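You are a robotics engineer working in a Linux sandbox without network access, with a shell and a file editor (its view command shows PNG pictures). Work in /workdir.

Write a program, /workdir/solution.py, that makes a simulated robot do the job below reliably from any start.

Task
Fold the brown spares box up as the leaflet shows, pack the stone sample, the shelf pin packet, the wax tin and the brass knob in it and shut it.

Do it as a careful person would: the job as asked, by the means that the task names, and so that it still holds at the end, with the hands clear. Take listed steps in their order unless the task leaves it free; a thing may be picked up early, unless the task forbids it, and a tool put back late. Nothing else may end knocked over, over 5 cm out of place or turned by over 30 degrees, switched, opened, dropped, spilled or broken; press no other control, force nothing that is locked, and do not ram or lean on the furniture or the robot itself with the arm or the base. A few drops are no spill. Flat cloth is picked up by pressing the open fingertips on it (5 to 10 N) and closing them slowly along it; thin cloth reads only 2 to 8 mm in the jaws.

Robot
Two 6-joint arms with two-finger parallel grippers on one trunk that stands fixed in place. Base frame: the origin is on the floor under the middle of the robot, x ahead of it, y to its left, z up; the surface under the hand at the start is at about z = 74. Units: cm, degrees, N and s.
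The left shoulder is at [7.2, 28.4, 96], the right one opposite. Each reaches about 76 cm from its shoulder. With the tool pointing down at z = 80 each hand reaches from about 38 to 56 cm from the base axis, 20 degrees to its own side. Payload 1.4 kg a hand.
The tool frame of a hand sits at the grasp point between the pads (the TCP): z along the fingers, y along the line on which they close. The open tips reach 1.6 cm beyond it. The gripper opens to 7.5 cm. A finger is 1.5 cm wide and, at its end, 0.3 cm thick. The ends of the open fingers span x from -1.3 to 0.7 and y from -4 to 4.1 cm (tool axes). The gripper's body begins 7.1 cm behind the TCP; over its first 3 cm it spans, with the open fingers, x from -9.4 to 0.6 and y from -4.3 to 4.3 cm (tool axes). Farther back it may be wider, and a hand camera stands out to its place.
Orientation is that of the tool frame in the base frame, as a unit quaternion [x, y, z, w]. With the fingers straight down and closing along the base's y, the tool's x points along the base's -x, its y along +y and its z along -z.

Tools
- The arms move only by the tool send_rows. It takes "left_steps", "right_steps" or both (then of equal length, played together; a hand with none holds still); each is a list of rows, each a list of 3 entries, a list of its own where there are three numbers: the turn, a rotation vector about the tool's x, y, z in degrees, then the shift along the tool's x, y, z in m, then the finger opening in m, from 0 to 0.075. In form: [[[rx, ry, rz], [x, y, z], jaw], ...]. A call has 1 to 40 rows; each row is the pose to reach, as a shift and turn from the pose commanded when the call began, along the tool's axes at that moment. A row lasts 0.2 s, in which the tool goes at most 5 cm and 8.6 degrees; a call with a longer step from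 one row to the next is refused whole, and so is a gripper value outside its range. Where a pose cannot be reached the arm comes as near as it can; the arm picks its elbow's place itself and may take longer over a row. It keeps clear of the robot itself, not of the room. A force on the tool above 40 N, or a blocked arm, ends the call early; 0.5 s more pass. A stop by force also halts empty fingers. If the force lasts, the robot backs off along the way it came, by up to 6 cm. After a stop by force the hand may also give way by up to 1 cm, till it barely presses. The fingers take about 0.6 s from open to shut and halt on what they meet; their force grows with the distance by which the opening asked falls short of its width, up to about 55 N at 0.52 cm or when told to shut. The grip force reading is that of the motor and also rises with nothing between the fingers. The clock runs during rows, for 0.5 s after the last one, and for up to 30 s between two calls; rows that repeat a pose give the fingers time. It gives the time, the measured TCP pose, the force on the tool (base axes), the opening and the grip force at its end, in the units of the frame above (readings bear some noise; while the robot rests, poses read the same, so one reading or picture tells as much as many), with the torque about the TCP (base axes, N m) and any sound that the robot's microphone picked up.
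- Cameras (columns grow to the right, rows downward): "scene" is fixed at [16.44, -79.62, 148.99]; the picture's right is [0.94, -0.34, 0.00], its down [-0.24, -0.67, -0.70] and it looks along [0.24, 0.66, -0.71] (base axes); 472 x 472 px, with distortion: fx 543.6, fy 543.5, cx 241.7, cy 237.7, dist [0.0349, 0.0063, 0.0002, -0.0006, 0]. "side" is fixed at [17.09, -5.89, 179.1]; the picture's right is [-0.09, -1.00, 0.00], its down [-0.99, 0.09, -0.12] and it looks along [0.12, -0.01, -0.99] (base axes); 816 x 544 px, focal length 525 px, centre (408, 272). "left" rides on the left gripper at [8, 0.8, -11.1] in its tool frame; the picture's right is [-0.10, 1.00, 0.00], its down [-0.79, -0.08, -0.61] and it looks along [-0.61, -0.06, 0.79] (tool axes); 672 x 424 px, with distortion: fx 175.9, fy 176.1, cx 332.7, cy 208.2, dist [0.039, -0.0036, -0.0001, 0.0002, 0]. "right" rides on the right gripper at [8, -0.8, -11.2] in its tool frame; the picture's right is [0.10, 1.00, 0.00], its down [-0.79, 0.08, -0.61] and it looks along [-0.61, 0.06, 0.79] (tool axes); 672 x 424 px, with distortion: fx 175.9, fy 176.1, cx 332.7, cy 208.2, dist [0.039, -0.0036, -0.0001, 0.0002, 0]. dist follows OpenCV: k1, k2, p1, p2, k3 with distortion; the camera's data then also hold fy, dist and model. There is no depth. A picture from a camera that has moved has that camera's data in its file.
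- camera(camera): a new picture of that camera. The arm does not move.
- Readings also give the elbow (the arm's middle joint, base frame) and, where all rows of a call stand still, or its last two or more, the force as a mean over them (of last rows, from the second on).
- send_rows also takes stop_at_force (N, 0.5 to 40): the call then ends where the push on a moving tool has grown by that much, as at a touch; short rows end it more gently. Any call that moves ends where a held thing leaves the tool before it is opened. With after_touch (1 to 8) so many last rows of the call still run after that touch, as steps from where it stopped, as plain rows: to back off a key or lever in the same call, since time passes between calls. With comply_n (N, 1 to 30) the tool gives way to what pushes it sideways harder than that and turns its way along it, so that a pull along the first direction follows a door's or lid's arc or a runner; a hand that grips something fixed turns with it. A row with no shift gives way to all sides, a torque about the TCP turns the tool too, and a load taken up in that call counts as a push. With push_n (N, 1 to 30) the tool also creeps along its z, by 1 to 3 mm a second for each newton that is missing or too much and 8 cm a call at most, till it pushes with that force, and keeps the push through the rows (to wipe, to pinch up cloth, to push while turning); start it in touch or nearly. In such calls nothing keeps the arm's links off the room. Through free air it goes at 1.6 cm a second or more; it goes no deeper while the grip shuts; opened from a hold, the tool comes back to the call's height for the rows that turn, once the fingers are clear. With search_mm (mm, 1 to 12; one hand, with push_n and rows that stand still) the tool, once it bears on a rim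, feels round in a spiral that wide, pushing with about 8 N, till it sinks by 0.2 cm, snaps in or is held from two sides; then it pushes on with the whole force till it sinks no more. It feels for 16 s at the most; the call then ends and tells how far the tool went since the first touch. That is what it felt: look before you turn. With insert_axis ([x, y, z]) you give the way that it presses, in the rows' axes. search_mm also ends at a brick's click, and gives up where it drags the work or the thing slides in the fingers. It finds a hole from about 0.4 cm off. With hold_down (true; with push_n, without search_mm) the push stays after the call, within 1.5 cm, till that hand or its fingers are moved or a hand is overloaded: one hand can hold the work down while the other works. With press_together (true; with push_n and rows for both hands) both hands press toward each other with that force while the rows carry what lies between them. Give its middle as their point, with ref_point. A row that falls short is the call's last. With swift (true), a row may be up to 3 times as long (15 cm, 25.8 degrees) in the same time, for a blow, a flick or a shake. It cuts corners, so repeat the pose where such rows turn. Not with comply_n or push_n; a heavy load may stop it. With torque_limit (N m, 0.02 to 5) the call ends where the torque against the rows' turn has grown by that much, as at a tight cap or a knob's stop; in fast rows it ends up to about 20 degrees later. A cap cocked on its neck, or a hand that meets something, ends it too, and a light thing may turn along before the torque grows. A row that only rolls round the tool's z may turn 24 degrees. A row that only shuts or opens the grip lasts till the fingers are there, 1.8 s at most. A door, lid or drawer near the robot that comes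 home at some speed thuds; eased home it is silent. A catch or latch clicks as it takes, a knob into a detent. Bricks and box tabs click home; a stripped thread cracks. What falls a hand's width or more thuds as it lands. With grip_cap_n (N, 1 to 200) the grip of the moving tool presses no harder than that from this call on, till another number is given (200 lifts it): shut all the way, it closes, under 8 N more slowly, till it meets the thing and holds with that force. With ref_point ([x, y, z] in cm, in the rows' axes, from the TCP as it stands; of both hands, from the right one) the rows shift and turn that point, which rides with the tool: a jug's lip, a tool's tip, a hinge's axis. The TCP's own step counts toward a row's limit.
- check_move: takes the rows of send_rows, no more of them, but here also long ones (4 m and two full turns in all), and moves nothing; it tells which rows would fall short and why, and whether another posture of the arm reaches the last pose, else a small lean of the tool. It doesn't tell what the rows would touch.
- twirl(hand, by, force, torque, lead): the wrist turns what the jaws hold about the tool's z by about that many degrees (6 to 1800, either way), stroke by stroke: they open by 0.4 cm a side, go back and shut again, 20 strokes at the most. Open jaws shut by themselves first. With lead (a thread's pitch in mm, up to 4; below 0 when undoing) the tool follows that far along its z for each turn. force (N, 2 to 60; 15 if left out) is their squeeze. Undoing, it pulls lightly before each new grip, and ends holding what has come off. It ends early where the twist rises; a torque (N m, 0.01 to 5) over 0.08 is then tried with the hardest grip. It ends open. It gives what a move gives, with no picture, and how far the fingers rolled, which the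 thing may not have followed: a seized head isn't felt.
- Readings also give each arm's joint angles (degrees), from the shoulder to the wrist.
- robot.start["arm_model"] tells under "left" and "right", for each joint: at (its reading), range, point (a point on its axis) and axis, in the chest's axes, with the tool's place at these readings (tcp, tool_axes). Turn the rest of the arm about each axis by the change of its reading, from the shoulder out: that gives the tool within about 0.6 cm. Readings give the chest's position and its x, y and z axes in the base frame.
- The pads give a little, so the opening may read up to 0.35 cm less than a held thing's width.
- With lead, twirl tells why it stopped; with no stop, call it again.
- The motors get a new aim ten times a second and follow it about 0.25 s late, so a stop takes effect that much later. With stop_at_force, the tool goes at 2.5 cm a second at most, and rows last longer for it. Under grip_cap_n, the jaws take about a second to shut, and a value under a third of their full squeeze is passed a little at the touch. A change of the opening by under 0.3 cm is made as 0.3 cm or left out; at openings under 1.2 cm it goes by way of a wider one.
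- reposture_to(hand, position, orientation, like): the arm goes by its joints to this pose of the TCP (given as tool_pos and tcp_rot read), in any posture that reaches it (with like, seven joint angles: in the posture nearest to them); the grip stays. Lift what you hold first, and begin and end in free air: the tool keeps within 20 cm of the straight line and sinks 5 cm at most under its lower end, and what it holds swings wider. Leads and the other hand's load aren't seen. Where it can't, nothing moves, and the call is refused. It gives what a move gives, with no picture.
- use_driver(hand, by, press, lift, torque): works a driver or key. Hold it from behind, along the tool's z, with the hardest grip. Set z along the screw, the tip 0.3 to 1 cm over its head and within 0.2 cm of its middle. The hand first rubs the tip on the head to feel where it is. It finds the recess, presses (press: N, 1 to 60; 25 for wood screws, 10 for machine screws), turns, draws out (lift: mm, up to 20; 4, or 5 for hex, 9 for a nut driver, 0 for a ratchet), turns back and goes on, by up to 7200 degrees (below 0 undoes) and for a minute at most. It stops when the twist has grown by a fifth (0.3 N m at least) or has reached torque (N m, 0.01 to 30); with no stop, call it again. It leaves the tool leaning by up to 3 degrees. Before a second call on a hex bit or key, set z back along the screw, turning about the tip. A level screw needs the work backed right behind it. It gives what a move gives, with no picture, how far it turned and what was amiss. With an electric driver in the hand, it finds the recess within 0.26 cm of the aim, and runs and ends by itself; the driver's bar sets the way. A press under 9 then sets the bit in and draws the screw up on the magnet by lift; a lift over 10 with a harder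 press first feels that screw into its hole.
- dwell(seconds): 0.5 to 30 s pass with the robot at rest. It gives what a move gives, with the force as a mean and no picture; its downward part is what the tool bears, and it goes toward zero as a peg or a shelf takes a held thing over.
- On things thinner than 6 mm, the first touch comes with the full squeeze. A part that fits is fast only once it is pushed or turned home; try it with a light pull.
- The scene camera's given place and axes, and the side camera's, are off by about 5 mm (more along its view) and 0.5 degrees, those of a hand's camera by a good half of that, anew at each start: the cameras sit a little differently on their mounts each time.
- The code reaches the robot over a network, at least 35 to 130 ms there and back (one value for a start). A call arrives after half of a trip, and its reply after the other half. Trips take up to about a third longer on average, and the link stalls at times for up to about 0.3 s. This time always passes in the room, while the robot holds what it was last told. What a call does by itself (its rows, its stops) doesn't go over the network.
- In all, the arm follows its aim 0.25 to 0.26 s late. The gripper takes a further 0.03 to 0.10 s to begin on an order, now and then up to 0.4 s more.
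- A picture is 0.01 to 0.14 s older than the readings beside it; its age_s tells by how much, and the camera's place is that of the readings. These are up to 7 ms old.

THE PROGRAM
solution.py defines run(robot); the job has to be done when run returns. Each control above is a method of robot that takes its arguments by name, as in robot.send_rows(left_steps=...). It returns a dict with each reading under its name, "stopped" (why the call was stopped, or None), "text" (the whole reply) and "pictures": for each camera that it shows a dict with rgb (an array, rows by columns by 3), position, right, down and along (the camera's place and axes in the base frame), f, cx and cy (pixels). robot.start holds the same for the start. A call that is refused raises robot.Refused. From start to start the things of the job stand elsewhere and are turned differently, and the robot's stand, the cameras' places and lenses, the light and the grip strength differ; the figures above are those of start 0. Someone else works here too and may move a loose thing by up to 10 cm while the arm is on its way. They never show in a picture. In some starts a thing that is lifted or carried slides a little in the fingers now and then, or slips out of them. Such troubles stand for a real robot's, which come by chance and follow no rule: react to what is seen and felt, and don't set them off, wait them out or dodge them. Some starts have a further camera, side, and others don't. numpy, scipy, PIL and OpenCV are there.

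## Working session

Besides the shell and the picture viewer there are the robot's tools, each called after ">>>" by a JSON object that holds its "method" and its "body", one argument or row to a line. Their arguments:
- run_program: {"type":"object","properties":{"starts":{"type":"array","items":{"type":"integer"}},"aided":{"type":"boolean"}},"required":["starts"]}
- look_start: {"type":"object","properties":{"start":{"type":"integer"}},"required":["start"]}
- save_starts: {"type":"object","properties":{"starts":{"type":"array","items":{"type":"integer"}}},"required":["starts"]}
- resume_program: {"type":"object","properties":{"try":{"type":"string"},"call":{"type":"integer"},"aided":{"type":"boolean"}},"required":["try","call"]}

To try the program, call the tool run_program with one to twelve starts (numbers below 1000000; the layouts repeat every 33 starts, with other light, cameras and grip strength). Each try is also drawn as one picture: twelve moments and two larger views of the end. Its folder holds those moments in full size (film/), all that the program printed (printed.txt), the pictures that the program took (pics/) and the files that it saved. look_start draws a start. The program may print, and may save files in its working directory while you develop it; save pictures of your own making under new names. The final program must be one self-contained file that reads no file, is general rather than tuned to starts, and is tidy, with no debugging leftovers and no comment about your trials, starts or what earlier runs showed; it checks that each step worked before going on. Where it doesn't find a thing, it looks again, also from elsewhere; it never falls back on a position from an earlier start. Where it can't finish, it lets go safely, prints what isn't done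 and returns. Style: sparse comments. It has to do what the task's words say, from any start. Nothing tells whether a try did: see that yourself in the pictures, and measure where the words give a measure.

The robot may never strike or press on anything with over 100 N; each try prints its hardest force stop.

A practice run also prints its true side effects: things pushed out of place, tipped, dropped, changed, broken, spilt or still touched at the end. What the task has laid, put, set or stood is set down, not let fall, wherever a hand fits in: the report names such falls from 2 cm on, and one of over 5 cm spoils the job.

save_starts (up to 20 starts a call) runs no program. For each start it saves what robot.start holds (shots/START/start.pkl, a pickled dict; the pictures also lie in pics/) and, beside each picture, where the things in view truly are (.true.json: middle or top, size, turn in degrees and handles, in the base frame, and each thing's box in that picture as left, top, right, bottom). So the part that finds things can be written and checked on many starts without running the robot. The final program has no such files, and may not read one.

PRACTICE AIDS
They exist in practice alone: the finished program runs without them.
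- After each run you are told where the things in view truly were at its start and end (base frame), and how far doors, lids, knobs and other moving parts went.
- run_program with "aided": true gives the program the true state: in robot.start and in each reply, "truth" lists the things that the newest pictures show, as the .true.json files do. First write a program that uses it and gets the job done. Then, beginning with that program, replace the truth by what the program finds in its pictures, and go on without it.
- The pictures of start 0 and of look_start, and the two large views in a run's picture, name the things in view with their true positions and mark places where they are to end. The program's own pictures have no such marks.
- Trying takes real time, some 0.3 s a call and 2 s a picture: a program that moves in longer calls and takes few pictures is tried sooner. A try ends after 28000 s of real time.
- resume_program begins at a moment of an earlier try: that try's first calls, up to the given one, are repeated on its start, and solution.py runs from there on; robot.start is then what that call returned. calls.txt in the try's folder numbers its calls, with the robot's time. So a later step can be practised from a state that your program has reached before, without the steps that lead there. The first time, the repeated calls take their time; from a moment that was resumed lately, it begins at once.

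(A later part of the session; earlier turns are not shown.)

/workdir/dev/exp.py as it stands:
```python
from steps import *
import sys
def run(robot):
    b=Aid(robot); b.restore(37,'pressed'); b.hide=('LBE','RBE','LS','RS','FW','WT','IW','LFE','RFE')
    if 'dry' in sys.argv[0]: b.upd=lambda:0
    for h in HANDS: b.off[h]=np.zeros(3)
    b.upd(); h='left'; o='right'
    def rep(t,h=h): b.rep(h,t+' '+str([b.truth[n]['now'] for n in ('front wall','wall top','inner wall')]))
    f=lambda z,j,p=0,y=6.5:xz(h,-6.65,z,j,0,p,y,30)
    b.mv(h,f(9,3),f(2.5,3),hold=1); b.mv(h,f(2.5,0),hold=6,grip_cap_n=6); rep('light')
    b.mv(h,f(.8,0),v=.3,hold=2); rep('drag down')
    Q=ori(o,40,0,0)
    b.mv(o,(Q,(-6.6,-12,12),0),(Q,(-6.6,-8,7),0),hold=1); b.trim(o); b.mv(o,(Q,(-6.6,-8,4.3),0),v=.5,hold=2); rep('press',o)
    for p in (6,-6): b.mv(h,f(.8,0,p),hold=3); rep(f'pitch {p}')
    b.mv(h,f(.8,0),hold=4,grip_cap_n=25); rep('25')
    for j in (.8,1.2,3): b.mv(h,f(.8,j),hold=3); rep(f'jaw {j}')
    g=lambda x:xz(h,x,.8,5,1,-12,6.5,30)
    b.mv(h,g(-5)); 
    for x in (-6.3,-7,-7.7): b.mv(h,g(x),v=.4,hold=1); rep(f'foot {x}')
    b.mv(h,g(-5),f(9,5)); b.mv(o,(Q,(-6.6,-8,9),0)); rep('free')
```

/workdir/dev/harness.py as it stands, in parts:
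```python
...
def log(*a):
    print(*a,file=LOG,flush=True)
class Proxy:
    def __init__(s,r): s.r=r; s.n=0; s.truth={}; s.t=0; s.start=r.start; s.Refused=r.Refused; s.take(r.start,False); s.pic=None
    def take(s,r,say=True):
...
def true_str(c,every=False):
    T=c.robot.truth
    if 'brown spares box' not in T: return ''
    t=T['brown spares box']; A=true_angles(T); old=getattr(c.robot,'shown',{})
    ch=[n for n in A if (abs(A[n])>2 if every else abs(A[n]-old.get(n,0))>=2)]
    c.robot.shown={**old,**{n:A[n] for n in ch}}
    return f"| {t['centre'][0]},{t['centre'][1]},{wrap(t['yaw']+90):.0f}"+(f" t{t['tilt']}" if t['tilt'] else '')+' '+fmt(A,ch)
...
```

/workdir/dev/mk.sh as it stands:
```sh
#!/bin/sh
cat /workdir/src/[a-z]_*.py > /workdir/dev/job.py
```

>>> {"method": "run_program", "body": {
  "starts": [0,13,19,24,27],
  "aided": true
}}

```text
start 0: the program crashed; ended at 2 s after 3 calls; force stops 0; side effects: none; picture: runs/040_start0/film.png
truly, at the start (base frame, cm): brown spares box middle [30.5, -16.8, 74.1], turned 107.0 degrees; stone sample middle [25.6, 16.1, 74.9], turned -72.0 degrees; brown spares box inside top [30.4, -16.9, 74.2], turned 107.0 degrees; shelf pin packet middle [36.7, 17.0, 74.9], turned -148.0 degrees; wax tin middle [26.1, -44.2, 74.9], turned -1.0 degrees; brass knob middle [48.4, -36.7, 75.0], turned -47.0 degrees; brown spares box right side middle [26.8, -4.7, 74.1], turned to 0.0 degrees (shut 90.0, open 0.0); brown spares box left back ear middle [25.1, -31.7, 74.1], turned to 0.0 degrees (shut 90.0, open 0.0); brown spares box left side middle [34.2, -29.0, 74.1], turned to -0.0 degrees (shut 90.0, open 0.0); brown spares box right front ear middle [36.0, -1.9, 74.1], turned to -0.0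 degrees (shut 90.0, open 0.0); brown spares box right back ear middle [17.7, -7.5, 74.1], turned to 0.0 degrees (shut 90.0, open 0.0); brown spares box back wall middle [21.4, -19.6, 74.1], turned to -0.0 degrees (shut 90.0, open 0.0); brown spares box left lid wing middle [15.7, -33.7, 74.1], turned to 0.0 degrees (shut 90.0, open 0.0); brown spares box left front ear middle [43.5, -26.1, 74.1], turned to -0.0 degrees (shut 90.0, open 0.0); brown spares box lid middle [12.6, -22.3, 74.1], turned to -0.0 degrees (shut 90.0, open 0.0); brown spares box front wall middle [39.7, -14.0, 74.1], turned to -0.0 degrees (shut 90.0, open 0.0)
truly, at the end (base frame, cm): brown spares box middle [30.5, -16.8, 74.1], turned 107.0 degrees; stone sample middle [25.6, 16.1, 74.9], turned -72.0 degrees; brown spares box inside top [30.4, -16.9, 74.2], turned 107.0 degrees; shelf pin packet middle [36.7, 17.0, 74.9], turned -148.0 degrees; wax tin middle [26.1, -44.2, 74.9], turned -1.0 degrees; brass knob middle [48.4, -36.7, 75.0], turned -47.0 degrees; brown spares box back wall middle [21.4, -19.6, 74.1], turned to -0.0 degrees (shut 90.0, open 0.0); brown spares box left side middle [34.2, -29.0, 74.1], turned to -0.0 degrees (shut 90.0, open 0.0); brown spares box front wall middle [39.7, -14.0, 74.1], turned to -0.0 degrees (shut 90.0, open 0.0); brown spares box left back ear middle [25.1, -31.7, 74.1], turned to 0.0 degrees (shut 90.0, open 0.0); brown spares box wall top middle [42.4, -13.2, 74.1], turned to -0.0 degrees (shut 90.0, open 0.0); brown spares box left front ear middle [43.5, -26.1, 74.1], turned to -0.0 degrees (shut 90.0, open 0.0); brown spares box right side middle [26.8, -4.7, 74.1], turned to 0.0 degrees (shut 90.0, open 0.0); brown spares box inner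 wall middle [45.0, -12.4, 74.1], turned to 0.0 degrees (shut 90.0, open 0.0); brown spares box lid middle [12.6, -22.3, 74.1], turned to -0.0 degrees (shut 90.0, open 0.0); brown spares box right back ear middle [17.7, -7.5, 74.1], turned to 0.0 degrees (shut 90.0, open 0.0)
truly, parts that move: brown spares box right side turns from 90 (shut) to 0 (open) degrees: 0 at the start, 0 to 0 on the way, 0 at the end; brown spares box left back ear turns from 90 (shut) to 0 (open) degrees: 0 at the start, 0 to 0 on the way, 0 at the end; brown spares box left side turns from 90 (shut) to 0 (open) degrees: -0 at the start, -0 to -0 on the way, -0 at the end; brown spares box right front ear turns from 90 (shut) to 0 (open) degrees: -0 at the start, -0 to -0 on the way, -0 at the end; brown spares box right back ear turns from 90 (shut) to 0 (open) degrees: 0 at the start, 0 to 0 on the way, 0 at the end; brown spares box back wall turns from 90 (shut) to 0 (open) degrees: -0 at the start, -0 to -0 on the way, -0 at the end; brown spares box left lid wing turns from 90 (shut) to 0 (open) degrees: 0 at the start, 0 to 0 on the way, 0 at the end; brown spares box left front ear turns from 90 (shut) to 0 (open) degrees: -0 at the start, -0 to -0 on the way, -0 at the end
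FAILED KeyError('left_joint angles')
Traceback (most recent call last):
  File "/workdir/dev/harness.py", line 88, in run
    (job.carry_out(c,s) if hasattr(job,'carry_out') else s[1](c)); compare(c,s[0]); save(c,s[0])
                                                         ~~~~^^^
  File "/workdir/dev/job.py", line 772, in survey
    shots = [cell.shoot('scene')] + tour(cell, SURVEY, WORLD) + [cell.shoot('scene')]
             ~~~~~~~~~~^^^^^^^^^
  File "/workdir/dev/harness.py", line 56, in shoot
    s=sh(c,cam); R=c.robot; s.view.n=R.n
  File "/workdir/dev/job.py", line 699, in shoot
    picture = self.note(self.robot.camera(camera=camera))['pictures'][camera]
              ~~~~~~~~~^^^^^^^^^^^^^^^^^^^^^^^^^^^^^^^^^^
  File "/workdir/dev/job.py", line 621, in note
    arm.read(reply)
    ~~~~~~~~^^^^^^^
  File "/workdir/dev/job.py", line 254, in read
    self.q = np.array(reply[h + '_joint angles'])[JOINTS]
                      ~~~~~^^^^^^^^^^^^^^^^^^^^^
KeyError: 'left_joint angles'

During handling of the above exception, another exception occurred:

Traceback (most recent call last):
  File "solution.py", line 4, in run
    def run(robot): harness.run(robot)
                    ~~~~~~~~~~~^^^^^^^
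  File "/workdir/dev/harness.py", line 91, in run
    log(traceback.format_exc()[-900:]); print('FAILED',repr(e)[:150]); save(c,'fail')
                                                                       ~~~~^^^^^^^^^^
  File "/workdir/dev/harness.py", line 73, in save
    log(f'STATE {name} call {c.robot.n} t {c.robot.t:.0f}',true_str(c,True))
                                                           ~~~~~~~~^^^^^^^^
  File "/workdir/dev/harness.py", line 33, in true_str
    c.robot.shown={**old,**{n:A[n] for n in ch}}
                  ^^^^^^^^^^^^^^^^^^^^^^^^^^^^^^
TypeError: 'function' object is not a mapping

start 13: the program crashed; ended at 2 s after 3 calls; force stops 0; side effects: none; picture: runs/040_start13/film.png
truly, at the start (base frame, cm): brown spares box middle [48.9, 12.2, 74.1], turned 123.0 degrees; stone sample middle [36.1, 39.1, 74.9], turned -157.0 degrees; brown spares box inside top [48.8, 12.2, 74.2], turned 123.0 degrees; shelf pin packet middle [32.1, 29.9, 74.9], turned -135.0 degrees; wax tin middle [28.6, -16.8, 74.9], turned 35.0 degrees; brass knob middle [40.2, -18.2, 75.0], turned -168.0 degrees; brown spares box lid flap middle [25.8, -2.8, 74.1], turned to 0.0 degrees (shut 90.0, open 0.0); brown spares box right back ear middle [34.0, 17.7, 74.1], turned to 0.0 degrees (shut 90.0, open 0.0); brown spares box lid middle [33.2, 2.0, 74.1], turned to 0.0 degrees (shut 90.0, open 0.0); brown spares box right side middle [42.0, 22.9, 74.1], turned to 0.0 degrees (shut 90.0, open 0.0); brown spares box left lid wing middle [39.3, -8.0, 74.1], turned to 0.0 degrees (shut 90.0, open 0.0); brown spares box right lid wing middle [26.5, 11.7, 74.1], turned to 0.0 degrees (shut 90.0, open 0.0); brown spares box back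 wall middle [40.9, 7.0, 74.1], turned to -0.0 degrees (shut 90.0, open 0.0); brown spares box right front ear middle [50.1, 28.1, 74.1], turned to -0.0 degrees (shut 90.0, open 0.0); brown spares box left back ear middle [47.8, -3.6, 74.1], turned to 0.0 degrees (shut 90.0, open 0.0); brown spares box front wall middle [56.9, 17.4, 74.1], turned to -0.0 degrees (shut 90.0, open 0.0)
truly, at the end (base frame, cm): brown spares box middle [48.9, 12.2, 74.1], turned 123.0 degrees; stone sample middle [36.1, 39.1, 74.9], turned -157.0 degrees; brown spares box inside top [48.8, 12.2, 74.2], turned 123.0 degrees; shelf pin packet middle [32.1, 29.9, 74.9], turned -135.0 degrees; wax tin middle [28.6, -16.8, 74.9], turned 35.0 degrees; brass knob middle [40.2, -18.2, 75.0], turned -168.0 degrees; brown spares box right back ear middle [34.0, 17.7, 74.1], turned to 0.0 degrees (shut 90.0, open 0.0); brown spares box right lid wing middle [26.5, 11.7, 74.1], turned to 0.0 degrees (shut 90.0, open 0.0); brown spares box right side middle [42.0, 22.9, 74.1], turned to 0.0 degrees (shut 90.0, open 0.0); brown spares box left lid wing middle [39.3, -8.0, 74.1], turned to 0.0 degrees (shut 90.0, open 0.0); brown spares box back wall middle [40.9, 7.0, 74.1], turned to -0.0 degrees (shut 90.0, open 0.0); brown spares box lid flap middle [25.8, -2.8, 74.1], turned to 0.0 degrees (shut 90.0, open 0.0); brown spares box lid middle [33.2, 2.0, 74.1], turned to 0.0 degrees (shut 90.0, open 0.0); brown spares box right front ear middle [50.1, 28.1, 74.1], turned to -0.0 degrees (shut 90.0, open 0.0); brown spares box left back ear middle [47.8, -3.6, 74.1], turned to 0.0 degrees (shut 90.0, open 0.0); brown spares box front wall middle [56.9, 17.4, 74.1], turned to -0.0 degrees (shut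 90.0, open 0.0)
truly, parts that move: brown spares box lid flap turns from 90 (shut) to 0 (open) degrees: 0 at the start, 0 to 0 on the way, 0 at the end; brown spares box right back ear turns from 90 (shut) to 0 (open) degrees: 0 at the start, 0 to 0 on the way, 0 at the end; brown spares box lid turns from 90 (shut) to 0 (open) degrees: 0 at the start, 0 to 0 on the way, 0 at the end; brown spares box right side turns from 90 (shut) to 0 (open) degrees: 0 at the start, 0 to 0 on the way, 0 at the end; brown spares box left lid wing turns from 90 (shut) to 0 (open) degrees: 0 at the start, 0 to 0 on the way, 0 at the end; brown spares box right lid wing turns from 90 (shut) to 0 (open) degrees: 0 at the start, 0 to 0 on the way, 0 at the end; brown spares box back wall turns from 90 (shut) to 0 (open) degrees: -0 at the start, -0 to -0 on the way, -0 at the end; brown spares box right front ear turns from 90 (shut) to 0 (open) degrees: -0 at the start, -0 to -0 on the way, -0 at the end
FAILED KeyError('left_joint angles')
Traceback (most recent call last):
  File "/workdir/dev/harness.py", line 88, in run
    (job.carry_out(c,s) if hasattr(job,'carry_out') else s[1](c)); compare(c,s[0]); save(c,s[0])
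                                                         ~~~~^^^
  File "/workdir/dev/job.py", line 772, in survey
    shots = [cell.shoot('scene')] + tour(cell, SURVEY, WORLD) + [cell.shoot('scene')]
             ~~~~~~~~~~^^^^^^^^^
  File "/workdir/dev/harness.py", line 56, in shoot
    s=sh(c,cam); R=c.robot; s.view.n=R.n
  File "/workdir/dev/job.py", line 699, in shoot
    picture = self.note(self.robot.camera(camera=camera))['pictures'][camera]
              ~~~~~~~~~^^^^^^^^^^^^^^^^^^^^^^^^^^^^^^^^^^
  File "/workdir/dev/job.py", line 621, in note
    arm.read(reply)
    ~~~~~~~~^^^^^^^
  File "/workdir/dev/job.py", line 254, in read
    self.q = np.array(reply[h + '_joint angles'])[JOINTS]
                      ~~~~~^^^^^^^^^^^^^^^^^^^^^
KeyError: 'left_joint angles'

During handling of the above exception, another exception occurred:

Traceback (most recent call last):
  File "solution.py", line 4, in run
    def run(robot): harness.run(robot)
                    ~~~~~~~~~~~^^^^^^^
  File "/workdir/dev/harness.py", line 91, in run
    log(traceback.format_exc()[-900:]); print('FAILED',repr(e)[:150]); save(c,'fail')
                                                                       ~~~~^^^^^^^^^^
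  File "/workdir/dev/harness.py", line 73, in save
    log(f'STATE {name} call {c.robot.n} t {c.robot.t:.0f}',true_str(c,True))
                                                           ~~~~~~~~^^^^^^^^
  File "/workdir/dev/harness.py", line 33, in true_str
    c.robot.shown={**old,**{n:A[n] for n in ch}}
                  ^^^^^^^^^^^^^^^^^^^^^^^^^^^^^^
TypeError: 'function' object is not a mapping

start 19: the program crashed; ended at 2 s after 3 calls; force stops 0; side effects: none; picture: runs/040_start19/film.png
truly, at the start (base frame, cm): brown spares box middle [37.6, -1.3, 74.1], turned -105.0 degrees; stone sample middle [29.5, 30.1, 74.9], turned -86.0 degrees; brown spares box inside top [37.7, -1.4, 74.2], turned -105.0 degrees; shelf pin packet middle [42.8, 22.3, 74.9], turned -89.0 degrees; wax tin middle [43.4, -35.6, 74.9], turned -105.0 degrees; brass knob middle [28.2, -22.6, 75.0], turned -46.0 degrees; brown spares box right side middle [34.2, -13.6, 74.1], turned to 0.0 degrees (shut 90.0, open 0.0); brown spares box right back ear middle [43.4, -16.1, 74.1], turned to 0.0 degrees (shut 90.0, open 0.0); brown spares box right front ear middle [24.9, -11.0, 74.1], turned to -0.0 degrees (shut 90.0, open 0.0); brown spares box left front ear middle [31.7, 13.5, 74.1], turned to -0.0 degrees (shut 90.0, open 0.0); brown spares box left side middle [41.0, 10.9, 74.1], turned to 0.0 degrees (shut 90.0, open 0.0); brown spares box right lid wing middle [52.9, -17.7, 74.1], turned to 0.0 degrees (shut 90.0, open 0.0); brown spares box back wall middle [46.8, -3.9, 74.1], turned to -0.0 degrees (shut 90.0, open 0.0); brown spares box wall top middle [25.6, 2.0, 74.1], turned to -0.0 degrees (shut 90.0, open 0.0); brown spares box front wall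 middle [28.4, 1.2, 74.1], turned to -0.0 degrees (shut 90.0, open 0.0); brown spares box inner wall middle [22.9, 2.7, 74.1], turned to -0.0 degrees (shut 90.0, open 0.0)
truly, at the end (base frame, cm): brown spares box middle [37.6, -1.3, 74.1], turned -105.0 degrees; stone sample middle [29.5, 30.1, 74.9], turned -86.0 degrees; brown spares box inside top [37.7, -1.4, 74.2], turned -105.0 degrees; shelf pin packet middle [42.8, 22.3, 74.9], turned -89.0 degrees; wax tin middle [43.4, -35.6, 74.9], turned -105.0 degrees; brass knob middle [28.2, -22.6, 75.0], turned -46.0 degrees; brown spares box left front ear middle [31.7, 13.5, 74.1], turned to -0.0 degrees (shut 90.0, open 0.0); brown spares box right side middle [34.2, -13.6, 74.1], turned to 0.0 degrees (shut 90.0, open 0.0); brown spares box right front ear middle [24.9, -11.0, 74.1], turned to -0.0 degrees (shut 90.0, open 0.0); brown spares box right back ear middle [43.4, -16.1, 74.1], turned to 0.0 degrees (shut 90.0, open 0.0); brown spares box left side middle [41.0, 10.9, 74.1], turned to 0.0 degrees (shut 90.0, open 0.0); brown spares box wall top middle [25.6, 2.0, 74.1], turned to -0.0 degrees (shut 90.0, open 0.0); brown spares box inner wall middle [22.9, 2.7, 74.1], turned to -0.0 degrees (shut 90.0, open 0.0); brown spares box front wall middle [28.4, 1.2, 74.1], turned to -0.0 degrees (shut 90.0, open 0.0); brown spares box right lid wing middle [52.9, -17.7, 74.1], turned to 0.0 degrees (shut 90.0, open 0.0); brown spares box back wall middle [46.8, -3.9, 74.1], turned to -0.0 degrees (shut 90.0, open 0.0)
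truly, parts that move: brown spares box right side turns from 90 (shut) to 0 (open) degrees: 0 at the start, 0 to 0 on the way, 0 at the end; brown spares box right back ear turns from 90 (shut) to 0 (open) degrees: 0 at the start, 0 to 0 on the way, 0 at the end; brown spares box right front ear turns from 90 (shut) to 0 (open) degrees: -0 at the start, -0 to -0 on the way, -0 at the end; brown spares box left front ear turns from 90 (shut) to 0 (open) degrees: -0 at the start, -0 to -0 on the way, -0 at the end; brown spares box left side turns from 90 (shut) to 0 (open) degrees: 0 at the start, 0 to 0 on the way, 0 at the end; brown spares box right lid wing turns from 90 (shut) to 0 (open) degrees: 0 at the start, 0 to 0 on the way, 0 at the end; brown spares box back wall turns from 90 (shut) to 0 (open) degrees: -0 at the start, -0 to -0 on the way, -0 at the end; brown spares box wall top turns from 90 (shut) to 0 (open) degrees: -0 at the start, -0 to -0 on the way, -0 at the end
FAILED KeyError('left_joint angles')
Traceback (most recent call last):
  File "/workdir/dev/harness.py", line 88, in run
    (job.carry_out(c,s) if hasattr(job,'carry_out') else s[1](c)); compare(c,s[0]); save(c,s[0])
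                                                         ~~~~^^^
  File "/workdir/dev/job.py", line 772, in survey
    shots = [cell.shoot('scene')] + tour(cell, SURVEY, WORLD) + [cell.shoot('scene')]
             ~~~~~~~~~~^^^^^^^^^
  File "/workdir/dev/harness.py", line 56, in shoot
    s=sh(c,cam); R=c.robot; s.view.n=R.n
  File "/workdir/dev/job.py", line 699, in shoot
    picture = self.note(self.robot.camera(camera=camera))['pictures'][camera]
              ~~~~~~~~~^^^^^^^^^^^^^^^^^^^^^^^^^^^^^^^^^^
  File "/workdir/dev/job.py", line 621, in note
    arm.read(reply)
    ~~~~~~~~^^^^^^^
  File "/workdir/dev/job.py", line 254, in read
    self.q = np.array(reply[h + '_joint angles'])[JOINTS]
                      ~~~~~^^^^^^^^^^^^^^^^^^^^^
KeyError: 'left_joint angles'

During handling of the above exception, another exception occurred:

Traceback (most recent call last):
  File "solution.py", line 4, in run
    def run(robot): harness.run(robot)
                    ~~~~~~~~~~~^^^^^^^
  File "/workdir/dev/harness.py", line 91, in run
    log(traceback.format_exc()[-900:]); print('FAILED',repr(e)[:150]); save(c,'fail')
                                                                       ~~~~^^^^^^^^^^
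  File "/workdir/dev/harness.py", line 73, in save
    log(f'STATE {name} call {c.robot.n} t {c.robot.t:.0f}',true_str(c,True))
                                                           ~~~~~~~~^^^^^^^^
  File "/workdir/dev/harness.py", line 33, in true_str
    c.robot.shown={**old,**{n:A[n] for n in ch}}
                  ^^^^^^^^^^^^^^^^^^^^^^^^^^^^^^
TypeError: 'function' object is not a mapping

start 24: the program crashed; ended at 2 s after 3 calls; force stops 0; side effects: none; picture: runs/040_start24/film.png
truly, at the start (base frame, cm): brown spares box middle [30.8, 6.3, 74.1], turned -73.0 degrees; stone sample middle [45.1, 35.0, 74.9], turned 160.0 degrees; brown spares box inside top [30.9, 6.3, 74.2], turned -73.0 degrees; shelf pin packet middle [25.0, 40.8, 74.9], turned -128.0 degrees; wax tin middle [31.4, -22.9, 74.9], turned 50.0 degrees; brass knob middle [30.6, -11.6, 75.0], turned 65.0 degrees; brown spares box right front ear middle [25.2, -8.7, 74.1], turned to -0.0 degrees (shut 90.0, open 0.0); brown spares box right side middle [34.5, -5.9, 74.1], turned to 0.0 degrees (shut 90.0, open 0.0); brown spares box front wall middle [21.6, 3.5, 74.1], turned to -0.0 degrees (shut 90.0, open 0.0); brown spares box left back ear middle [36.2, 21.1, 74.1], turned to 0.0 degrees (shut 90.0, open 0.0); brown spares box wall top middle [18.9, 2.7, 74.1], turned to -0.0 degrees (shut 90.0, open 0.0); brown spares box inner wall middle [16.2, 1.9, 74.1], turned to -0.0 degrees (shut 90.0, open 0.0); brown spares box left side middle [27.1, 18.4, 74.1], turned to 0.0 degrees (shut 90.0, open 0.0); brown spares box left lid wing middle [45.7, 23.0, 74.1], turned to 0.0 degrees (shut 90.0, open 0.0); brown spares box right back ear middle [43.5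, -3.1, 74.1], turned to 0.0 degrees (shut 90.0, open 0.0); brown spares box back wall middle [40.0, 9.0, 74.1], turned to -0.0 degrees (shut 90.0, open 0.0)
truly, at the end (base frame, cm): brown spares box middle [30.8, 6.3, 74.1], turned -73.0 degrees; stone sample middle [45.1, 35.0, 74.9], turned 160.0 degrees; brown spares box inside top [30.9, 6.3, 74.2], turned -73.0 degrees; shelf pin packet middle [25.0, 40.8, 74.9], turned -128.0 degrees; wax tin middle [31.4, -22.9, 74.9], turned 50.0 degrees; brass knob middle [30.6, -11.6, 75.0], turned 65.0 degrees; brown spares box left side middle [27.1, 18.4, 74.1], turned to 0.0 degrees (shut 90.0, open 0.0); brown spares box left back ear middle [36.2, 21.1, 74.1], turned to 0.0 degrees (shut 90.0, open 0.0); brown spares box right front ear middle [25.2, -8.7, 74.1], turned to -0.0 degrees (shut 90.0, open 0.0); brown spares box left front ear middle [17.9, 15.6, 74.1], turned to -0.0 degrees (shut 90.0, open 0.0); brown spares box back wall middle [40.0, 9.0, 74.1], turned to -0.0 degrees (shut 90.0, open 0.0); brown spares box right side middle [34.5, -5.9, 74.1], turned to 0.0 degrees (shut 90.0, open 0.0); brown spares box left lid wing middle [45.7, 23.0, 74.1], turned to 0.0 degrees (shut 90.0, open 0.0); brown spares box front wall middle [21.6, 3.5, 74.1], turned to -0.0 degrees (shut 90.0, open 0.0); brown spares box lid middle [48.8, 11.7, 74.1], turned to 0.0 degrees (shut 90.0, open 0.0); brown spares box wall top middle [18.9, 2.7, 74.1], turned to -0.0 degrees (shut 90.0, open 0.0)
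truly, parts that move: brown spares box right front ear turns from 90 (shut) to 0 (open) degrees: -0 at the start, -0 to -0 on the way, -0 at the end; brown spares box right side turns from 90 (shut) to 0 (open) degrees: 0 at the start, 0 to 0 on the way, 0 at the end; brown spares box front wall turns from 90 (shut) to 0 (open) degrees: -0 at the start, -0 to -0 on the way, -0 at the end; brown spares box left back ear turns from 90 (shut) to 0 (open) degrees: 0 at the start, 0 to 0 on the way, 0 at the end; brown spares box wall top turns from 90 (shut) to 0 (open) degrees: -0 at the start, -0 to -0 on the way, -0 at the end; brown spares box inner wall turns from 90 (shut) to 0 (open) degrees: -0 at the start, -0 to -0 on the way, -0 at the end; brown spares box left side turns from 90 (shut) to 0 (open) degrees: 0 at the start, 0 to 0 on the way, 0 at the end; brown spares box left lid wing turns from 90 (shut) to 0 (open) degrees: 0 at the start, 0 to 0 on the way, 0 at the end
FAILED KeyError('left_joint angles')
Traceback (most recent call last):
  File "/workdir/dev/harness.py", line 88, in run
    (job.carry_out(c,s) if hasattr(job,'carry_out') else s[1](c)); compare(c,s[0]); save(c,s[0])
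                                                         ~~~~^^^
  File "/workdir/dev/job.py", line 772, in survey
    shots = [cell.shoot('scene')] + tour(cell, SURVEY, WORLD) + [cell.shoot('scene')]
             ~~~~~~~~~~^^^^^^^^^
  File "/workdir/dev/harness.py", line 56, in shoot
    s=sh(c,cam); R=c.robot; s.view.n=R.n
  File "/workdir/dev/job.py", line 699, in shoot
    picture = self.note(self.robot.camera(camera=camera))['pictures'][camera]
              ~~~~~~~~~^^^^^^^^^^^^^^^^^^^^^^^^^^^^^^^^^^
  File "/workdir/dev/job.py", line 621, in note
    arm.read(reply)
    ~~~~~~~~^^^^^^^
  File "/workdir/dev/job.py", line 254, in read
    self.q = np.array(reply[h + '_joint angles'])[JOINTS]
                      ~~~~~^^^^^^^^^^^^^^^^^^^^^
KeyError: 'left_joint angles'

During handling of the above exception, another exception occurred:

Traceback (most recent call last):
  File "solution.py", line 4, in run
    def run(robot): harness.run(robot)
                    ~~~~~~~~~~~^^^^^^^
  File "/workdir/dev/harness.py", line 91, in run
    log(traceback.format_exc()[-900:]); print('FAILED',repr(e)[:150]); save(c,'fail')
                                                                       ~~~~^^^^^^^^^^
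  File "/workdir/dev/harness.py", line 73, in save
    log(f'STATE {name} call {c.robot.n} t {c.robot.t:.0f}',true_str(c,True))
                                                           ~~~~~~~~^^^^^^^^
  File "/workdir/dev/harness.py", line 33, in true_str
    c.robot.shown={**old,**{n:A[n] for n in ch}}
                  ^^^^^^^^^^^^^^^^^^^^^^^^^^^^^^
TypeError: 'function' object is not a mapping

start 27: the program crashed; ended at 2 s after 3 calls; force stops 0; side effects: none; picture: runs/040_start27/film.png
truly, at the start (base frame, cm): brown spares box middle [44.7, 9.8, 74.1], turned -81.0 degrees; stone sample middle [55.1, 30.5, 74.9], turned 66.0 degrees; brown spares box inside top [44.8, 9.9, 74.2], turned -81.0 degrees; shelf pin packet middle [69.1, 31.5, 74.9], turned -98.0 degrees; wax tin middle [54.6, -15.6, 74.9], turned 160.0 degrees; brass knob middle [39.7, -14.7, 75.0], turned 29.0 degrees; brown spares box right front ear middle [37.1, -4.2, 74.1], turned to -0.0 degrees (shut 90.0, open 0.0); brown spares box left front ear middle [33.2, 20.9, 74.1], turned to -0.0 degrees (shut 90.0, open 0.0); brown spares box right side middle [46.6, -2.7, 74.1], turned to 0.0 degrees (shut 90.0, open 0.0); brown spares box left side middle [42.7, 22.4, 74.1], turned to 0.0 degrees (shut 90.0, open 0.0); brown spares box inner wall middle [29.7, 7.5, 74.1], turned to -0.0 degrees (shut 90.0, open 0.0); brown spares box wall top middle [32.4, 7.9, 74.1], turned to -0.0 degrees (shut 90.0, open 0.0); brown spares box front wall middle [35.2, 8.4, 74.1], turned to -0.0 degrees (shut 90.0, open 0.0); brown spares box left back ear middle [52.1, 23.8, 74.1], turned to 0.0 degrees (shut 90.0, open 0.0); brown spares box right back ear middle [56.0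, -1.2, 74.1], turned to 0.0 degrees (shut 90.0, open 0.0); brown spares box back wall middle [54.1, 11.3, 74.1], turned to -0.0 degrees (shut 90.0, open 0.0)
truly, at the end (base frame, cm): brown spares box middle [44.7, 9.8, 74.1], turned -81.0 degrees; stone sample middle [55.1, 30.5, 74.9], turned 66.0 degrees; brown spares box inside top [44.8, 9.9, 74.2], turned -81.0 degrees; shelf pin packet middle [69.1, 31.5, 74.9], turned -98.0 degrees; wax tin middle [54.6, -15.6, 74.9], turned 160.0 degrees; brass knob middle [39.7, -14.7, 75.0], turned 29.0 degrees; brown spares box left front ear middle [33.2, 20.9, 74.1], turned to -0.0 degrees (shut 90.0, open 0.0); brown spares box wall top middle [32.4, 7.9, 74.1], turned to -0.0 degrees (shut 90.0, open 0.0); brown spares box inner wall middle [29.7, 7.5, 74.1], turned to -0.0 degrees (shut 90.0, open 0.0); brown spares box front wall middle [35.2, 8.4, 74.1], turned to -0.0 degrees (shut 90.0, open 0.0); brown spares box left side middle [42.7, 22.4, 74.1], turned to 0.0 degrees (shut 90.0, open 0.0); brown spares box right front ear middle [37.1, -4.2, 74.1], turned to -0.0 degrees (shut 90.0, open 0.0); brown spares box left back ear middle [52.1, 23.8, 74.1], turned to 0.0 degrees (shut 90.0, open 0.0); brown spares box right side middle [46.6, -2.7, 74.1], turned to 0.0 degrees (shut 90.0, open 0.0); brown spares box back wall middle [54.1, 11.3, 74.1], turned to -0.0 degrees (shut 90.0, open 0.0); brown spares box left lid wing middle [61.8, 24.4, 74.1], turned to 0.0 degrees (shut 90.0, open 0.0)
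truly, parts that move: brown spares box right front ear turns from 90 (shut) to 0 (open) degrees: -0 at the start, -0 to -0 on the way, -0 at the end; brown spares box left front ear turns from 90 (shut) to 0 (open) degrees: -0 at the start, -0 to -0 on the way, -0 at the end; brown spares box right side turns from 90 (shut) to 0 (open) degrees: 0 at the start, 0 to 0 on the way, 0 at the end; brown spares box left side turns from 90 (shut) to 0 (open) degrees: 0 at the start, 0 to 0 on the way, 0 at the end; brown spares box inner wall turns from 90 (shut) to 0 (open) degrees: -0 at the start, -0 to -0 on the way, -0 at the end; brown spares box wall top turns from 90 (shut) to 0 (open) degrees: -0 at the start, -0 to -0 on the way, -0 at the end; brown spares box front wall turns from 90 (shut) to 0 (open) degrees: -0 at the start, -0 to -0 on the way, -0 at the end; brown spares box left back ear turns from 90 (shut) to 0 (open) degrees: 0 at the start, 0 to 0 on the way, 0 at the end
FAILED KeyError('left_joint angles')
Traceback (most recent call last):
  File "/workdir/dev/harness.py", line 88, in run
    (job.carry_out(c,s) if hasattr(job,'carry_out') else s[1](c)); compare(c,s[0]); save(c,s[0])
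                                                         ~~~~^^^
  File "/workdir/dev/job.py", line 772, in survey
    shots = [cell.shoot('scene')] + tour(cell, SURVEY, WORLD) + [cell.shoot('scene')]
             ~~~~~~~~~~^^^^^^^^^
  File "/workdir/dev/harness.py", line 56, in shoot
    s=sh(c,cam); R=c.robot; s.view.n=R.n
  File "/workdir/dev/job.py", line 699, in shoot
    picture = self.note(self.robot.camera(camera=camera))['pictures'][camera]
              ~~~~~~~~~^^^^^^^^^^^^^^^^^^^^^^^^^^^^^^^^^^
  File "/workdir/dev/job.py", line 621, in note
    arm.read(reply)
    ~~~~~~~~^^^^^^^
  File "/workdir/dev/job.py", line 254, in read
    self.q = np.array(reply[h + '_joint angles'])[JOINTS]
                      ~~~~~^^^^^^^^^^^^^^^^^^^^^
KeyError: 'left_joint angles'

During handling of the above exception, another exception occurred:

Traceback (most recent call last):
  File "solution.py", line 4, in run
    def run(robot): harness.run(robot)
                    ~~~~~~~~~~~^^^^^^^
  File "/workdir/dev/harness.py", line 91, in run
    log(traceback.format_exc()[-900:]); print('FAILED',repr(e)[:150]); save(c,'fail')
                                                                       ~~~~^^^^^^^^^^
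  File "/workdir/dev/harness.py", line 73, in save
    log(f'STATE {name} call {c.robot.n} t {c.robot.t:.0f}',true_str(c,True))
                                                           ~~~~~~~~^^^^^^^^
  File "/workdir/dev/harness.py", line 33, in true_str
    c.robot.shown={**old,**{n:A[n] for n in ch}}
                  ^^^^^^^^^^^^^^^^^^^^^^^^^^^^^^
TypeError: 'function' object is not a mapping
```

```bash
cd /workdir && sed -i "s/picture = self.note(self.robot.camera(camera=camera))\['pictures'\]\[camera\]/picture = self.robot.camera(camera=camera)['pictures'][camera]/" src/d_cell.py && sed -i "s/s.r=r; s.n=0; s.truth={};/s.r=r; s.n=0; s.truth={}; s.shown={};/; s/old=getattr(c.robot,'shown',{})/old=c.robot.shown/" dev/harness.py && dev/mk.sh; cat > L.sh <<'E'
#!/bin/sh
# L.sh run [pattern]: logs of a run
for d in /workdir/runs/$1*; do echo "== $(basename $d)"; grep -E "${2:-.}" $d/log.txt | cut -c1-${3:-200}; done
E
chmod +x L.sh
```

```text
(no output)
```

>>> {"method": "run_program", "body": {
  "starts": [13],
  "aided": true
}}

```text
start 13: the program ran to its end; ended at 112 s after 67 calls; force stops 0; side effects: none; picture: runs/041_start13/film.png
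truly, at the start (base frame, cm): brown spares box middle [48.9, 12.2, 74.1], turned 123.0 degrees; stone sample middle [36.1, 39.1, 74.9], turned -157.0 degrees; brown spares box inside top [48.8, 12.2, 74.2], turned 123.0 degrees; shelf pin packet middle [32.1, 29.9, 74.9], turned -135.0 degrees; wax tin middle [28.6, -16.8, 74.9], turned 35.0 degrees; brass knob middle [40.2, -18.2, 75.0], turned -168.0 degrees; brown spares box lid flap middle [25.8, -2.8, 74.1], turned to 0.0 degrees (shut 90.0, open 0.0); brown spares box right back ear middle [34.0, 17.7, 74.1], turned to 0.0 degrees (shut 90.0, open 0.0); brown spares box lid middle [33.2, 2.0, 74.1], turned to 0.0 degrees (shut 90.0, open 0.0); brown spares box right side middle [42.0, 22.9, 74.1], turned to 0.0 degrees (shut 90.0, open 0.0); brown spares box left lid wing middle [39.3, -8.0, 74.1], turned to 0.0 degrees (shut 90.0, open 0.0); brown spares box right lid wing middle [26.5, 11.7, 74.1], turned to 0.0 degrees (shut 90.0, open 0.0); brown spares box back wall middle [40.9, 7.0, 74.1], turned to -0.0 degrees (shut 90.0, open 0.0); brown spares box right front ear middle [50.1, 28.1, 74.1], turned to -0.0 degrees (shut 90.0, open 0.0); brown spares box left back ear middle [47.8, -3.6, 74.1], turned to 0.0 degrees (shut 90.0, open 0.0); brown spares box front wall middle [56.9, 17.4, 74.1], turned to -0.0 degrees (shut 90.0, open 0.0)
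truly, at the end (base frame, cm): brown spares box middle [43.9, 5.0, 74.1], turned -180.0 degrees; stone sample middle [36.1, 39.1, 74.9], turned -157.0 degrees; brown spares box inside top [43.9, 4.9, 74.2], turned -180.0 degrees; shelf pin packet middle [32.1, 29.9, 74.9], turned -135.0 degrees; wax tin middle [26.3, -20.9, 74.9], turned 13.0 degrees; brass knob middle [47.9, -27.6, 75.0], turned 167.0 degrees; brown spares box right lid wing middle [32.3, -14.2, 74.1], turned to 0.1 degrees (shut 90.0, open 0.0); brown spares box right front ear middle [31.1, 14.6, 74.1], turned to 0.0 degrees (shut 90.0, open 0.0); brown spares box inner wall middle [43.7, 20.2, 74.1], turned to 0.0 degrees (shut 90.0, open 0.0); brown spares box lid flap middle [44.1, -22.5, 74.1], turned to 0.1 degrees (shut 90.0, open 0.0); brown spares box wall top middle [43.8, 17.4, 74.1], turned to 0.0 degrees (shut 90.0, open 0.0); brown spares box front wall middle [43.8, 14.6, 74.1], turned to 0.0 degrees (shut 90.0, open 0.0); brown spares box lid middle [44.0, -13.7, 74.1], turned to 0.0 degrees (shut 90.0, open 0.0); brown spares box right side middle [31.1, 4.9, 74.1], turned to 0.0 degrees (shut 90.0, open 0.0); brown spares box right back ear middle [31.3, -4.6, 74.1], turned to 0.0 degrees (shut 90.0, open 0.0); brown spares box back wall middle [43.9, -4.5, 74.1], turned to -0.0 degrees (shut 90.0, open 0.0)
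truly, parts that move: brown spares box lid flap turns from 90 (shut) to 0 (open) degrees: 0 at the start, 0 to 0.1 on the way, 0.1 at the end; brown spares box right back ear turns from 90 (shut) to 0 (open) degrees: 0 at the start, 0 to 0 on the way, 0 at the end; brown spares box lid turns from 90 (shut) to 0 (open) degrees: 0 at the start, 0 to 0 on the way, 0 at the end; brown spares box right side turns from 90 (shut) to 0 (open) degrees: 0 at the start, 0 to 0 on the way, 0 at the end; brown spares box left lid wing turns from 90 (shut) to 0 (open) degrees: 0 at the start, 0 to 0.1 on the way, 0.1 at the end; brown spares box right lid wing turns from 90 (shut) to 0 (open) degrees: 0 at the start, 0 to 0.1 on the way, 0.1 at the end; brown spares box back wall turns from 90 (shut) to 0 (open) degrees: -0 at the start, -0 to -0 on the way, -0 at the end; brown spares box right front ear turns from 90 (shut) to 0 (open) degrees: -0 at the start, -0 to -0 on the way, 0 at the end
FAILED Unreachable('the left hand cannot reach [48.1 13.5 89. ]')
```

```bash
cd /workdir && ./L.sh 041
```

```text
== 041_start13
4 survey:772 L 32.9,17.0,98.1 e-0.1,0.0,0.1 w7.5 F[-4  2 -1] R 32.9,-17.0,97.9 e-0.1,0.0,-0.1 w7.5 F[-3 -1 -2] | 48.9,12.2,-147 
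7 survey:772 L 41.9,15.9,97.9 e-0.1,-0.1,-0.1 w7.5 F[ 3 -1  2] R 41.9,-16.1,97.8 e-0.1,-0.1,-0.2 w7.5 F[2 2 1] | 48.9,12.2,-147 
10 survey:772 L 35.8,30.0,95.9 e-0.2,0.0,-0.1 w7.5 F[-2  0 -1] R 35.6,-30.0,95.9 e-0.4,-0.0,-0.1 w7.5 F[-1  1  1] | 48.9,12.2,-147 
13 survey:772 L 32.8,20.1,93.8 e-0.2,0.1,-0.2 w7.5 F[-3  1 -1] R 32.6,-20.1,93.8 e-0.4,-0.1,-0.2 w7.5 F[1 0 1] | 48.9,12.2,-147 
16 SEEN survey 48.2,12.7,-146.4 err 0.3,-0.8,0.6
STATE survey call 16 t 13 | 48.9,12.2,-147 
17 drag:825 L 9.4,-4.6,1.5 e0.3,-0.4,-0.0 w0.0 F[0 0 2] R 25.4,4.5,1.5 e0.5,0.2,-0.0 w0.0 F[-1  0  1] | 48.9,12.2,-147 
18 drag:826 L 9.2,-4.3,-0.3 e0.1,-0.1,0.2 w0.0 F[1 0 7] R 25.2,4.3,0.1 e0.3,0.0,0.6 w0.0 F[ 4  4 22] | 48.9,12.2,-147 
19 drag:828 L 15.2,7.9,-0.2 e0.2,-1.1,0.6 w0.0 F[-2 -6 12] R 17.7,26.0,0.2 e0.9,-0.9,0.6 w0.0 F[ 5 -4  4] | 49.0,3.9,-120 
20 drag:829 L 14.8,9.1,4.9 e-0.2,0.2,-0.1 w0.0 F[-1  0 -2] R 16.4,26.8,4.8 e-0.3,-0.1,-0.2 w0.0 F[-1  1 -2] | 49.0,3.8,-120 
21 ready:794 L -15.1,-11.4,13.0 e-0.2,-0.2,-0.0 w7.5 F[1 3 0] R 27.2,-11.1,13.0 e0.1,-0.3,0.0 w7.5 F[0 3 0] | 49.0,3.8,-120 
24 SEEN lay_out:842 48.4,4.4,-119.6 err -0.2,-0.8,0.4 sup 197/205
25 drag:825 L 1.6,-0.5,1.5 e0.1,-0.2,0.0 w0.0 F[ 0 -2  1] R 19.8,-0.0,1.6 e0.4,-0.3,0.1 w0.0 F[1 0 2] | 49.0,3.8,-120 
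26 drag:826 L 1.7,-0.4,-0.2 e0.2,-0.1,0.3 w0.0 F[-2  1  9] R 19.5,0.0,-0.0 e0.0,-0.2,0.5 w0.0 F[ 4  1 15] | 49.0,3.8,-120 
27 drag:828 L 2.8,-2.6,-0.1 e-0.4,2.2,0.5 w0.0 F[-4  5  7] R 13.9,8.6,0.3 e1.1,-1.8,0.7 w0.0 F[ 7 -6  7] | 48.3,4.2,-115 
28 drag:829 L 3.5,-4.5,4.8 e0.3,0.2,-0.2 w0.0 F[-1  1 -2] R 12.4,10.4,4.9 e-0.5,-0.1,-0.1 w0.0 F[-1  2 -1] | 48.1,4.2,-115 
29 ready:794 L -18.0,-0.7,12.9 e-0.3,-0.2,-0.1 w7.5 F[2 2 0] R 19.8,-19.4,12.9 e-0.1,-0.2,-0.1 w7.5 F[1 3 0] | 48.1,4.2,-115 
32 SEEN lay_out:842 47.5,4.8,-113.8 err -0.3,-0.8,1.2 sup 204/208
33 drag:825 L 0.4,0.8,1.7 e-0.0,0.1,0.2 w0.0 F[0 1 1] R 18.4,-0.6,1.5 e0.0,0.0,0.0 w0.0 F[1 0 2] | 48.1,4.2,-115 
34 drag:826 L 0.6,0.6,-0.2 e0.1,-0.0,0.3 w0.0 F[-2  3  7] R 18.4,-0.9,0.0 e0.0,-0.2,0.5 w0.0 F[ 6  0 14] | 48.1,4.2,-115 
35 drag:828 L 1.7,-2.5,-0.1 e-0.1,2.0,0.5 w0.0 F[-3  6  8] R 13.9,7.8,0.3 e1.0,-1.7,0.7 w0.0 F[ 7 -8  6] | 47.2,4.6,-108 
36 drag:829 L 1.9,-4.2,4.8 e0.1,0.4,-0.2 w0.0 F[ 0 -1 -1] R 12.6,9.6,5.0 e-0.4,0.0,0.0 w0.0 F[-1  1 -2] | 47.3,4.6,-108 
37 ready:794 L -17.9,1.7,12.9 e-0.3,-0.2,-0.1 w7.5 F[ 1  1 -1] R 17.8,-20.8,12.8 e-0.1,-0.3,-0.2 w7.5 F[2 4 1] | 47.3,4.6,-108 
40 SEEN lay_out:842 46.7,5.2,-107.6 err -0.4,-0.8,0.4 sup 205/207
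41 drag:825 L -0.3,1.2,1.6 e0.1,-0.4,0.1 w0.0 F[1 0 1] R 17.5,-1.9,1.7 e0.2,-0.3,0.2 w0.0 F[0 0 1] | 47.3,4.6,-108 
42 drag:826 L -0.2,1.5,-0.2 e0.1,-0.2,0.3 w0.0 F[-2 -6  5] R 17.3,-1.9,0.0 e-0.1,-0.3,0.5 w0.0 F[ 4 -1 13] | 47.3,4.6,-108 
43 drag:828 L 0.7,-2.3,-0.1 e0.1,2.1,0.5 w0.0 F[-2  6  7] R 13.7,6.8,0.3 e0.5,-1.6,0.7 w0.0 F[ 5 -9  6] | 46.2,4.9,-102 
44 drag:829 L 0.7,-3.9,4.9 e0.1,0.4,-0.1 w0.0 F[-1  0 -2] R 12.8,8.6,5.0 e-0.4,0.2,-0.0 w0.0 F[ 0  1 -1] | 46.0,5.0,-102 
45 ready:794 L -17.5,4.3,13.0 e-0.3,-0.1,-0.0 w7.5 F[3 2 0] R 15.5,-22.0,13.1 e-0.1,-0.4,0.1 w7.5 F[ 1  3 -1] | 46.0,5.0,-102 
48 SEEN lay_out:842 45.4,5.6,-101.1 err -0.4,-0.7,0.9 sup 205/205
49 drag:825 L -1.2,2.2,1.6 e-0.1,-0.4,0.1 w0.0 F[0 0 1] R 16.2,-3.0,1.6 e0.1,-0.4,0.1 w0.0 F[1 0 2] | 46.0,5.0,-102 
50 drag:826 L -1.0,2.4,-0.2 e0.1,-0.2,0.3 w0.0 F[-1  2  6] R 16.0,-2.8,0.0 e-0.0,-0.2,0.5 w0.0 F[ 2  1 12] | 46.0,5.0,-102 
51 drag:828 L -0.4,-1.6,-0.1 e0.2,2.2,0.5 w0.0 F[-2  7  8] R 13.7,5.8,0.3 e0.4,-1.7,0.7 w0.0 F[ 5 -8  5] | 45.0,5.1,-96 
52 drag:829 L -0.8,-3.7,4.7 e-0.2,0.2,-0.3 w0.0 F[ 0  1 -1] R 13.0,7.5,5.1 e-0.3,0.0,0.1 w0.0 F[-3  5 -1] | 44.9,5.1,-95 
53 ready:794 L -17.0,6.9,12.9 e-0.4,-0.1,-0.1 w7.5 F[2 1 0] R 13.1,-22.8,12.9 e-0.1,-0.2,-0.1 w7.5 F[ 2  3 -1] | 44.9,5.1,-95 
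56 SEEN lay_out:842 44.2,5.6,-94.8 err -0.5,-0.7,0.2 sup 203/204
57 drag:825 L -2.0,3.5,1.5 e-0.1,-0.1,0.0 w0.0 F[0 0 1] R 14.8,-3.9,1.5 e0.1,-0.4,0.0 w0.0 F[0 0 2] | 44.9,5.1,-95 
58 drag:826 L -1.9,3.6,-0.2 e0.0,0.0,0.3 w0.0 F[-2  4  8] R 14.6,-3.8,0.1 e-0.0,-0.2,0.6 w0.0 F[ 4  0 14] | 44.9,5.1,-95 
59 drag:828 L -1.4,-0.9,-0.2 e0.4,2.4,0.5 w0.0 F[-2  6  8] R 13.7,4.5,0.3 e0.4,-2.0,0.7 w0.0 F[ 3 -9  6] | 43.9,5.0,-90 
60 drag:829 L -1.9,-3.0,4.9 e-0.1,0.3,-0.1 w0.0 F[-1  0 -1] R 13.0,6.5,4.9 e-0.4,0.0,-0.1 w0.0 F[ 0  2 -2] | 43.9,5.0,-90 
61 ready:794 L -15.9,9.3,13.1 e-0.2,-0.1,0.1 w7.5 F[3 1 1] R 10.6,-23.5,12.8 e-0.0,-0.2,-0.2 w7.5 F[2 3 0] | 43.9,5.0,-90 
64 SEEN lay_out:842 43.2,5.5,-88.9 err -0.5,-0.7,1.1 sup 203/203
64 SEEN lay 43.2,5.5,-88.9 err -0.5,-0.7,1.1
STATE lay call 64 t 111 | 43.9,5.0,-90 
64 close_look:850 L -15.7,-9.1,13.1 e-0.0,-0.2,0.1 w7.5 F[1 2 1] R 26.5,-9.9,12.8 e0.2,-0.2,-0.2 w7.5 F[-1  3  0] | 43.9,5.0,-90 
^^^^^^^^^^^^^^^^^^^^^^^^^^^^
                   frame, hold=1)
                   ^^^^^^^^^^^^^^
  File "/workdir/dev/harness.py", line 50, in move_both
    try: mb(c,ways,*a,**k)
         ~~^^^^^^^^^^^^^^^
  File "/workdir/dev/job.py", line 658, in move_both
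    rows = self.plan({hand: [(frame @ P, jaw) for P, jaw in way] for hand, way in ways.items()},
                     speed, spin, jaw_speed)
  File "/workdir/dev/harness.py", line 42, in plan
    rows=pl(c,ways,*a); gap=99; low=99
  File "/workdir/dev/job.py", line 651, in plan
    row[hand] = P, arm.solve(shift(*arm.offset) @ P, rows[-1][hand][1]), jaw + (to_jaw - jaw) * k
                   ~~~~~~~~~^^^^^^^^^^^^^^^^^^^^^^^^^^^^^^^^^^^^^^^^^^^
  File "/workdir/dev/job.py", line 296, in solve
    raise Unreachable(f'the {self.hand} hand cannot reach {P[:3, 3].round(1)}')
job.Unreachable: the left hand cannot reach [48.1 13.5 89. ]
STATE fail call 64 t 111 | 43.9,5.0,-90 
END t 111 real 131 calls 67
```

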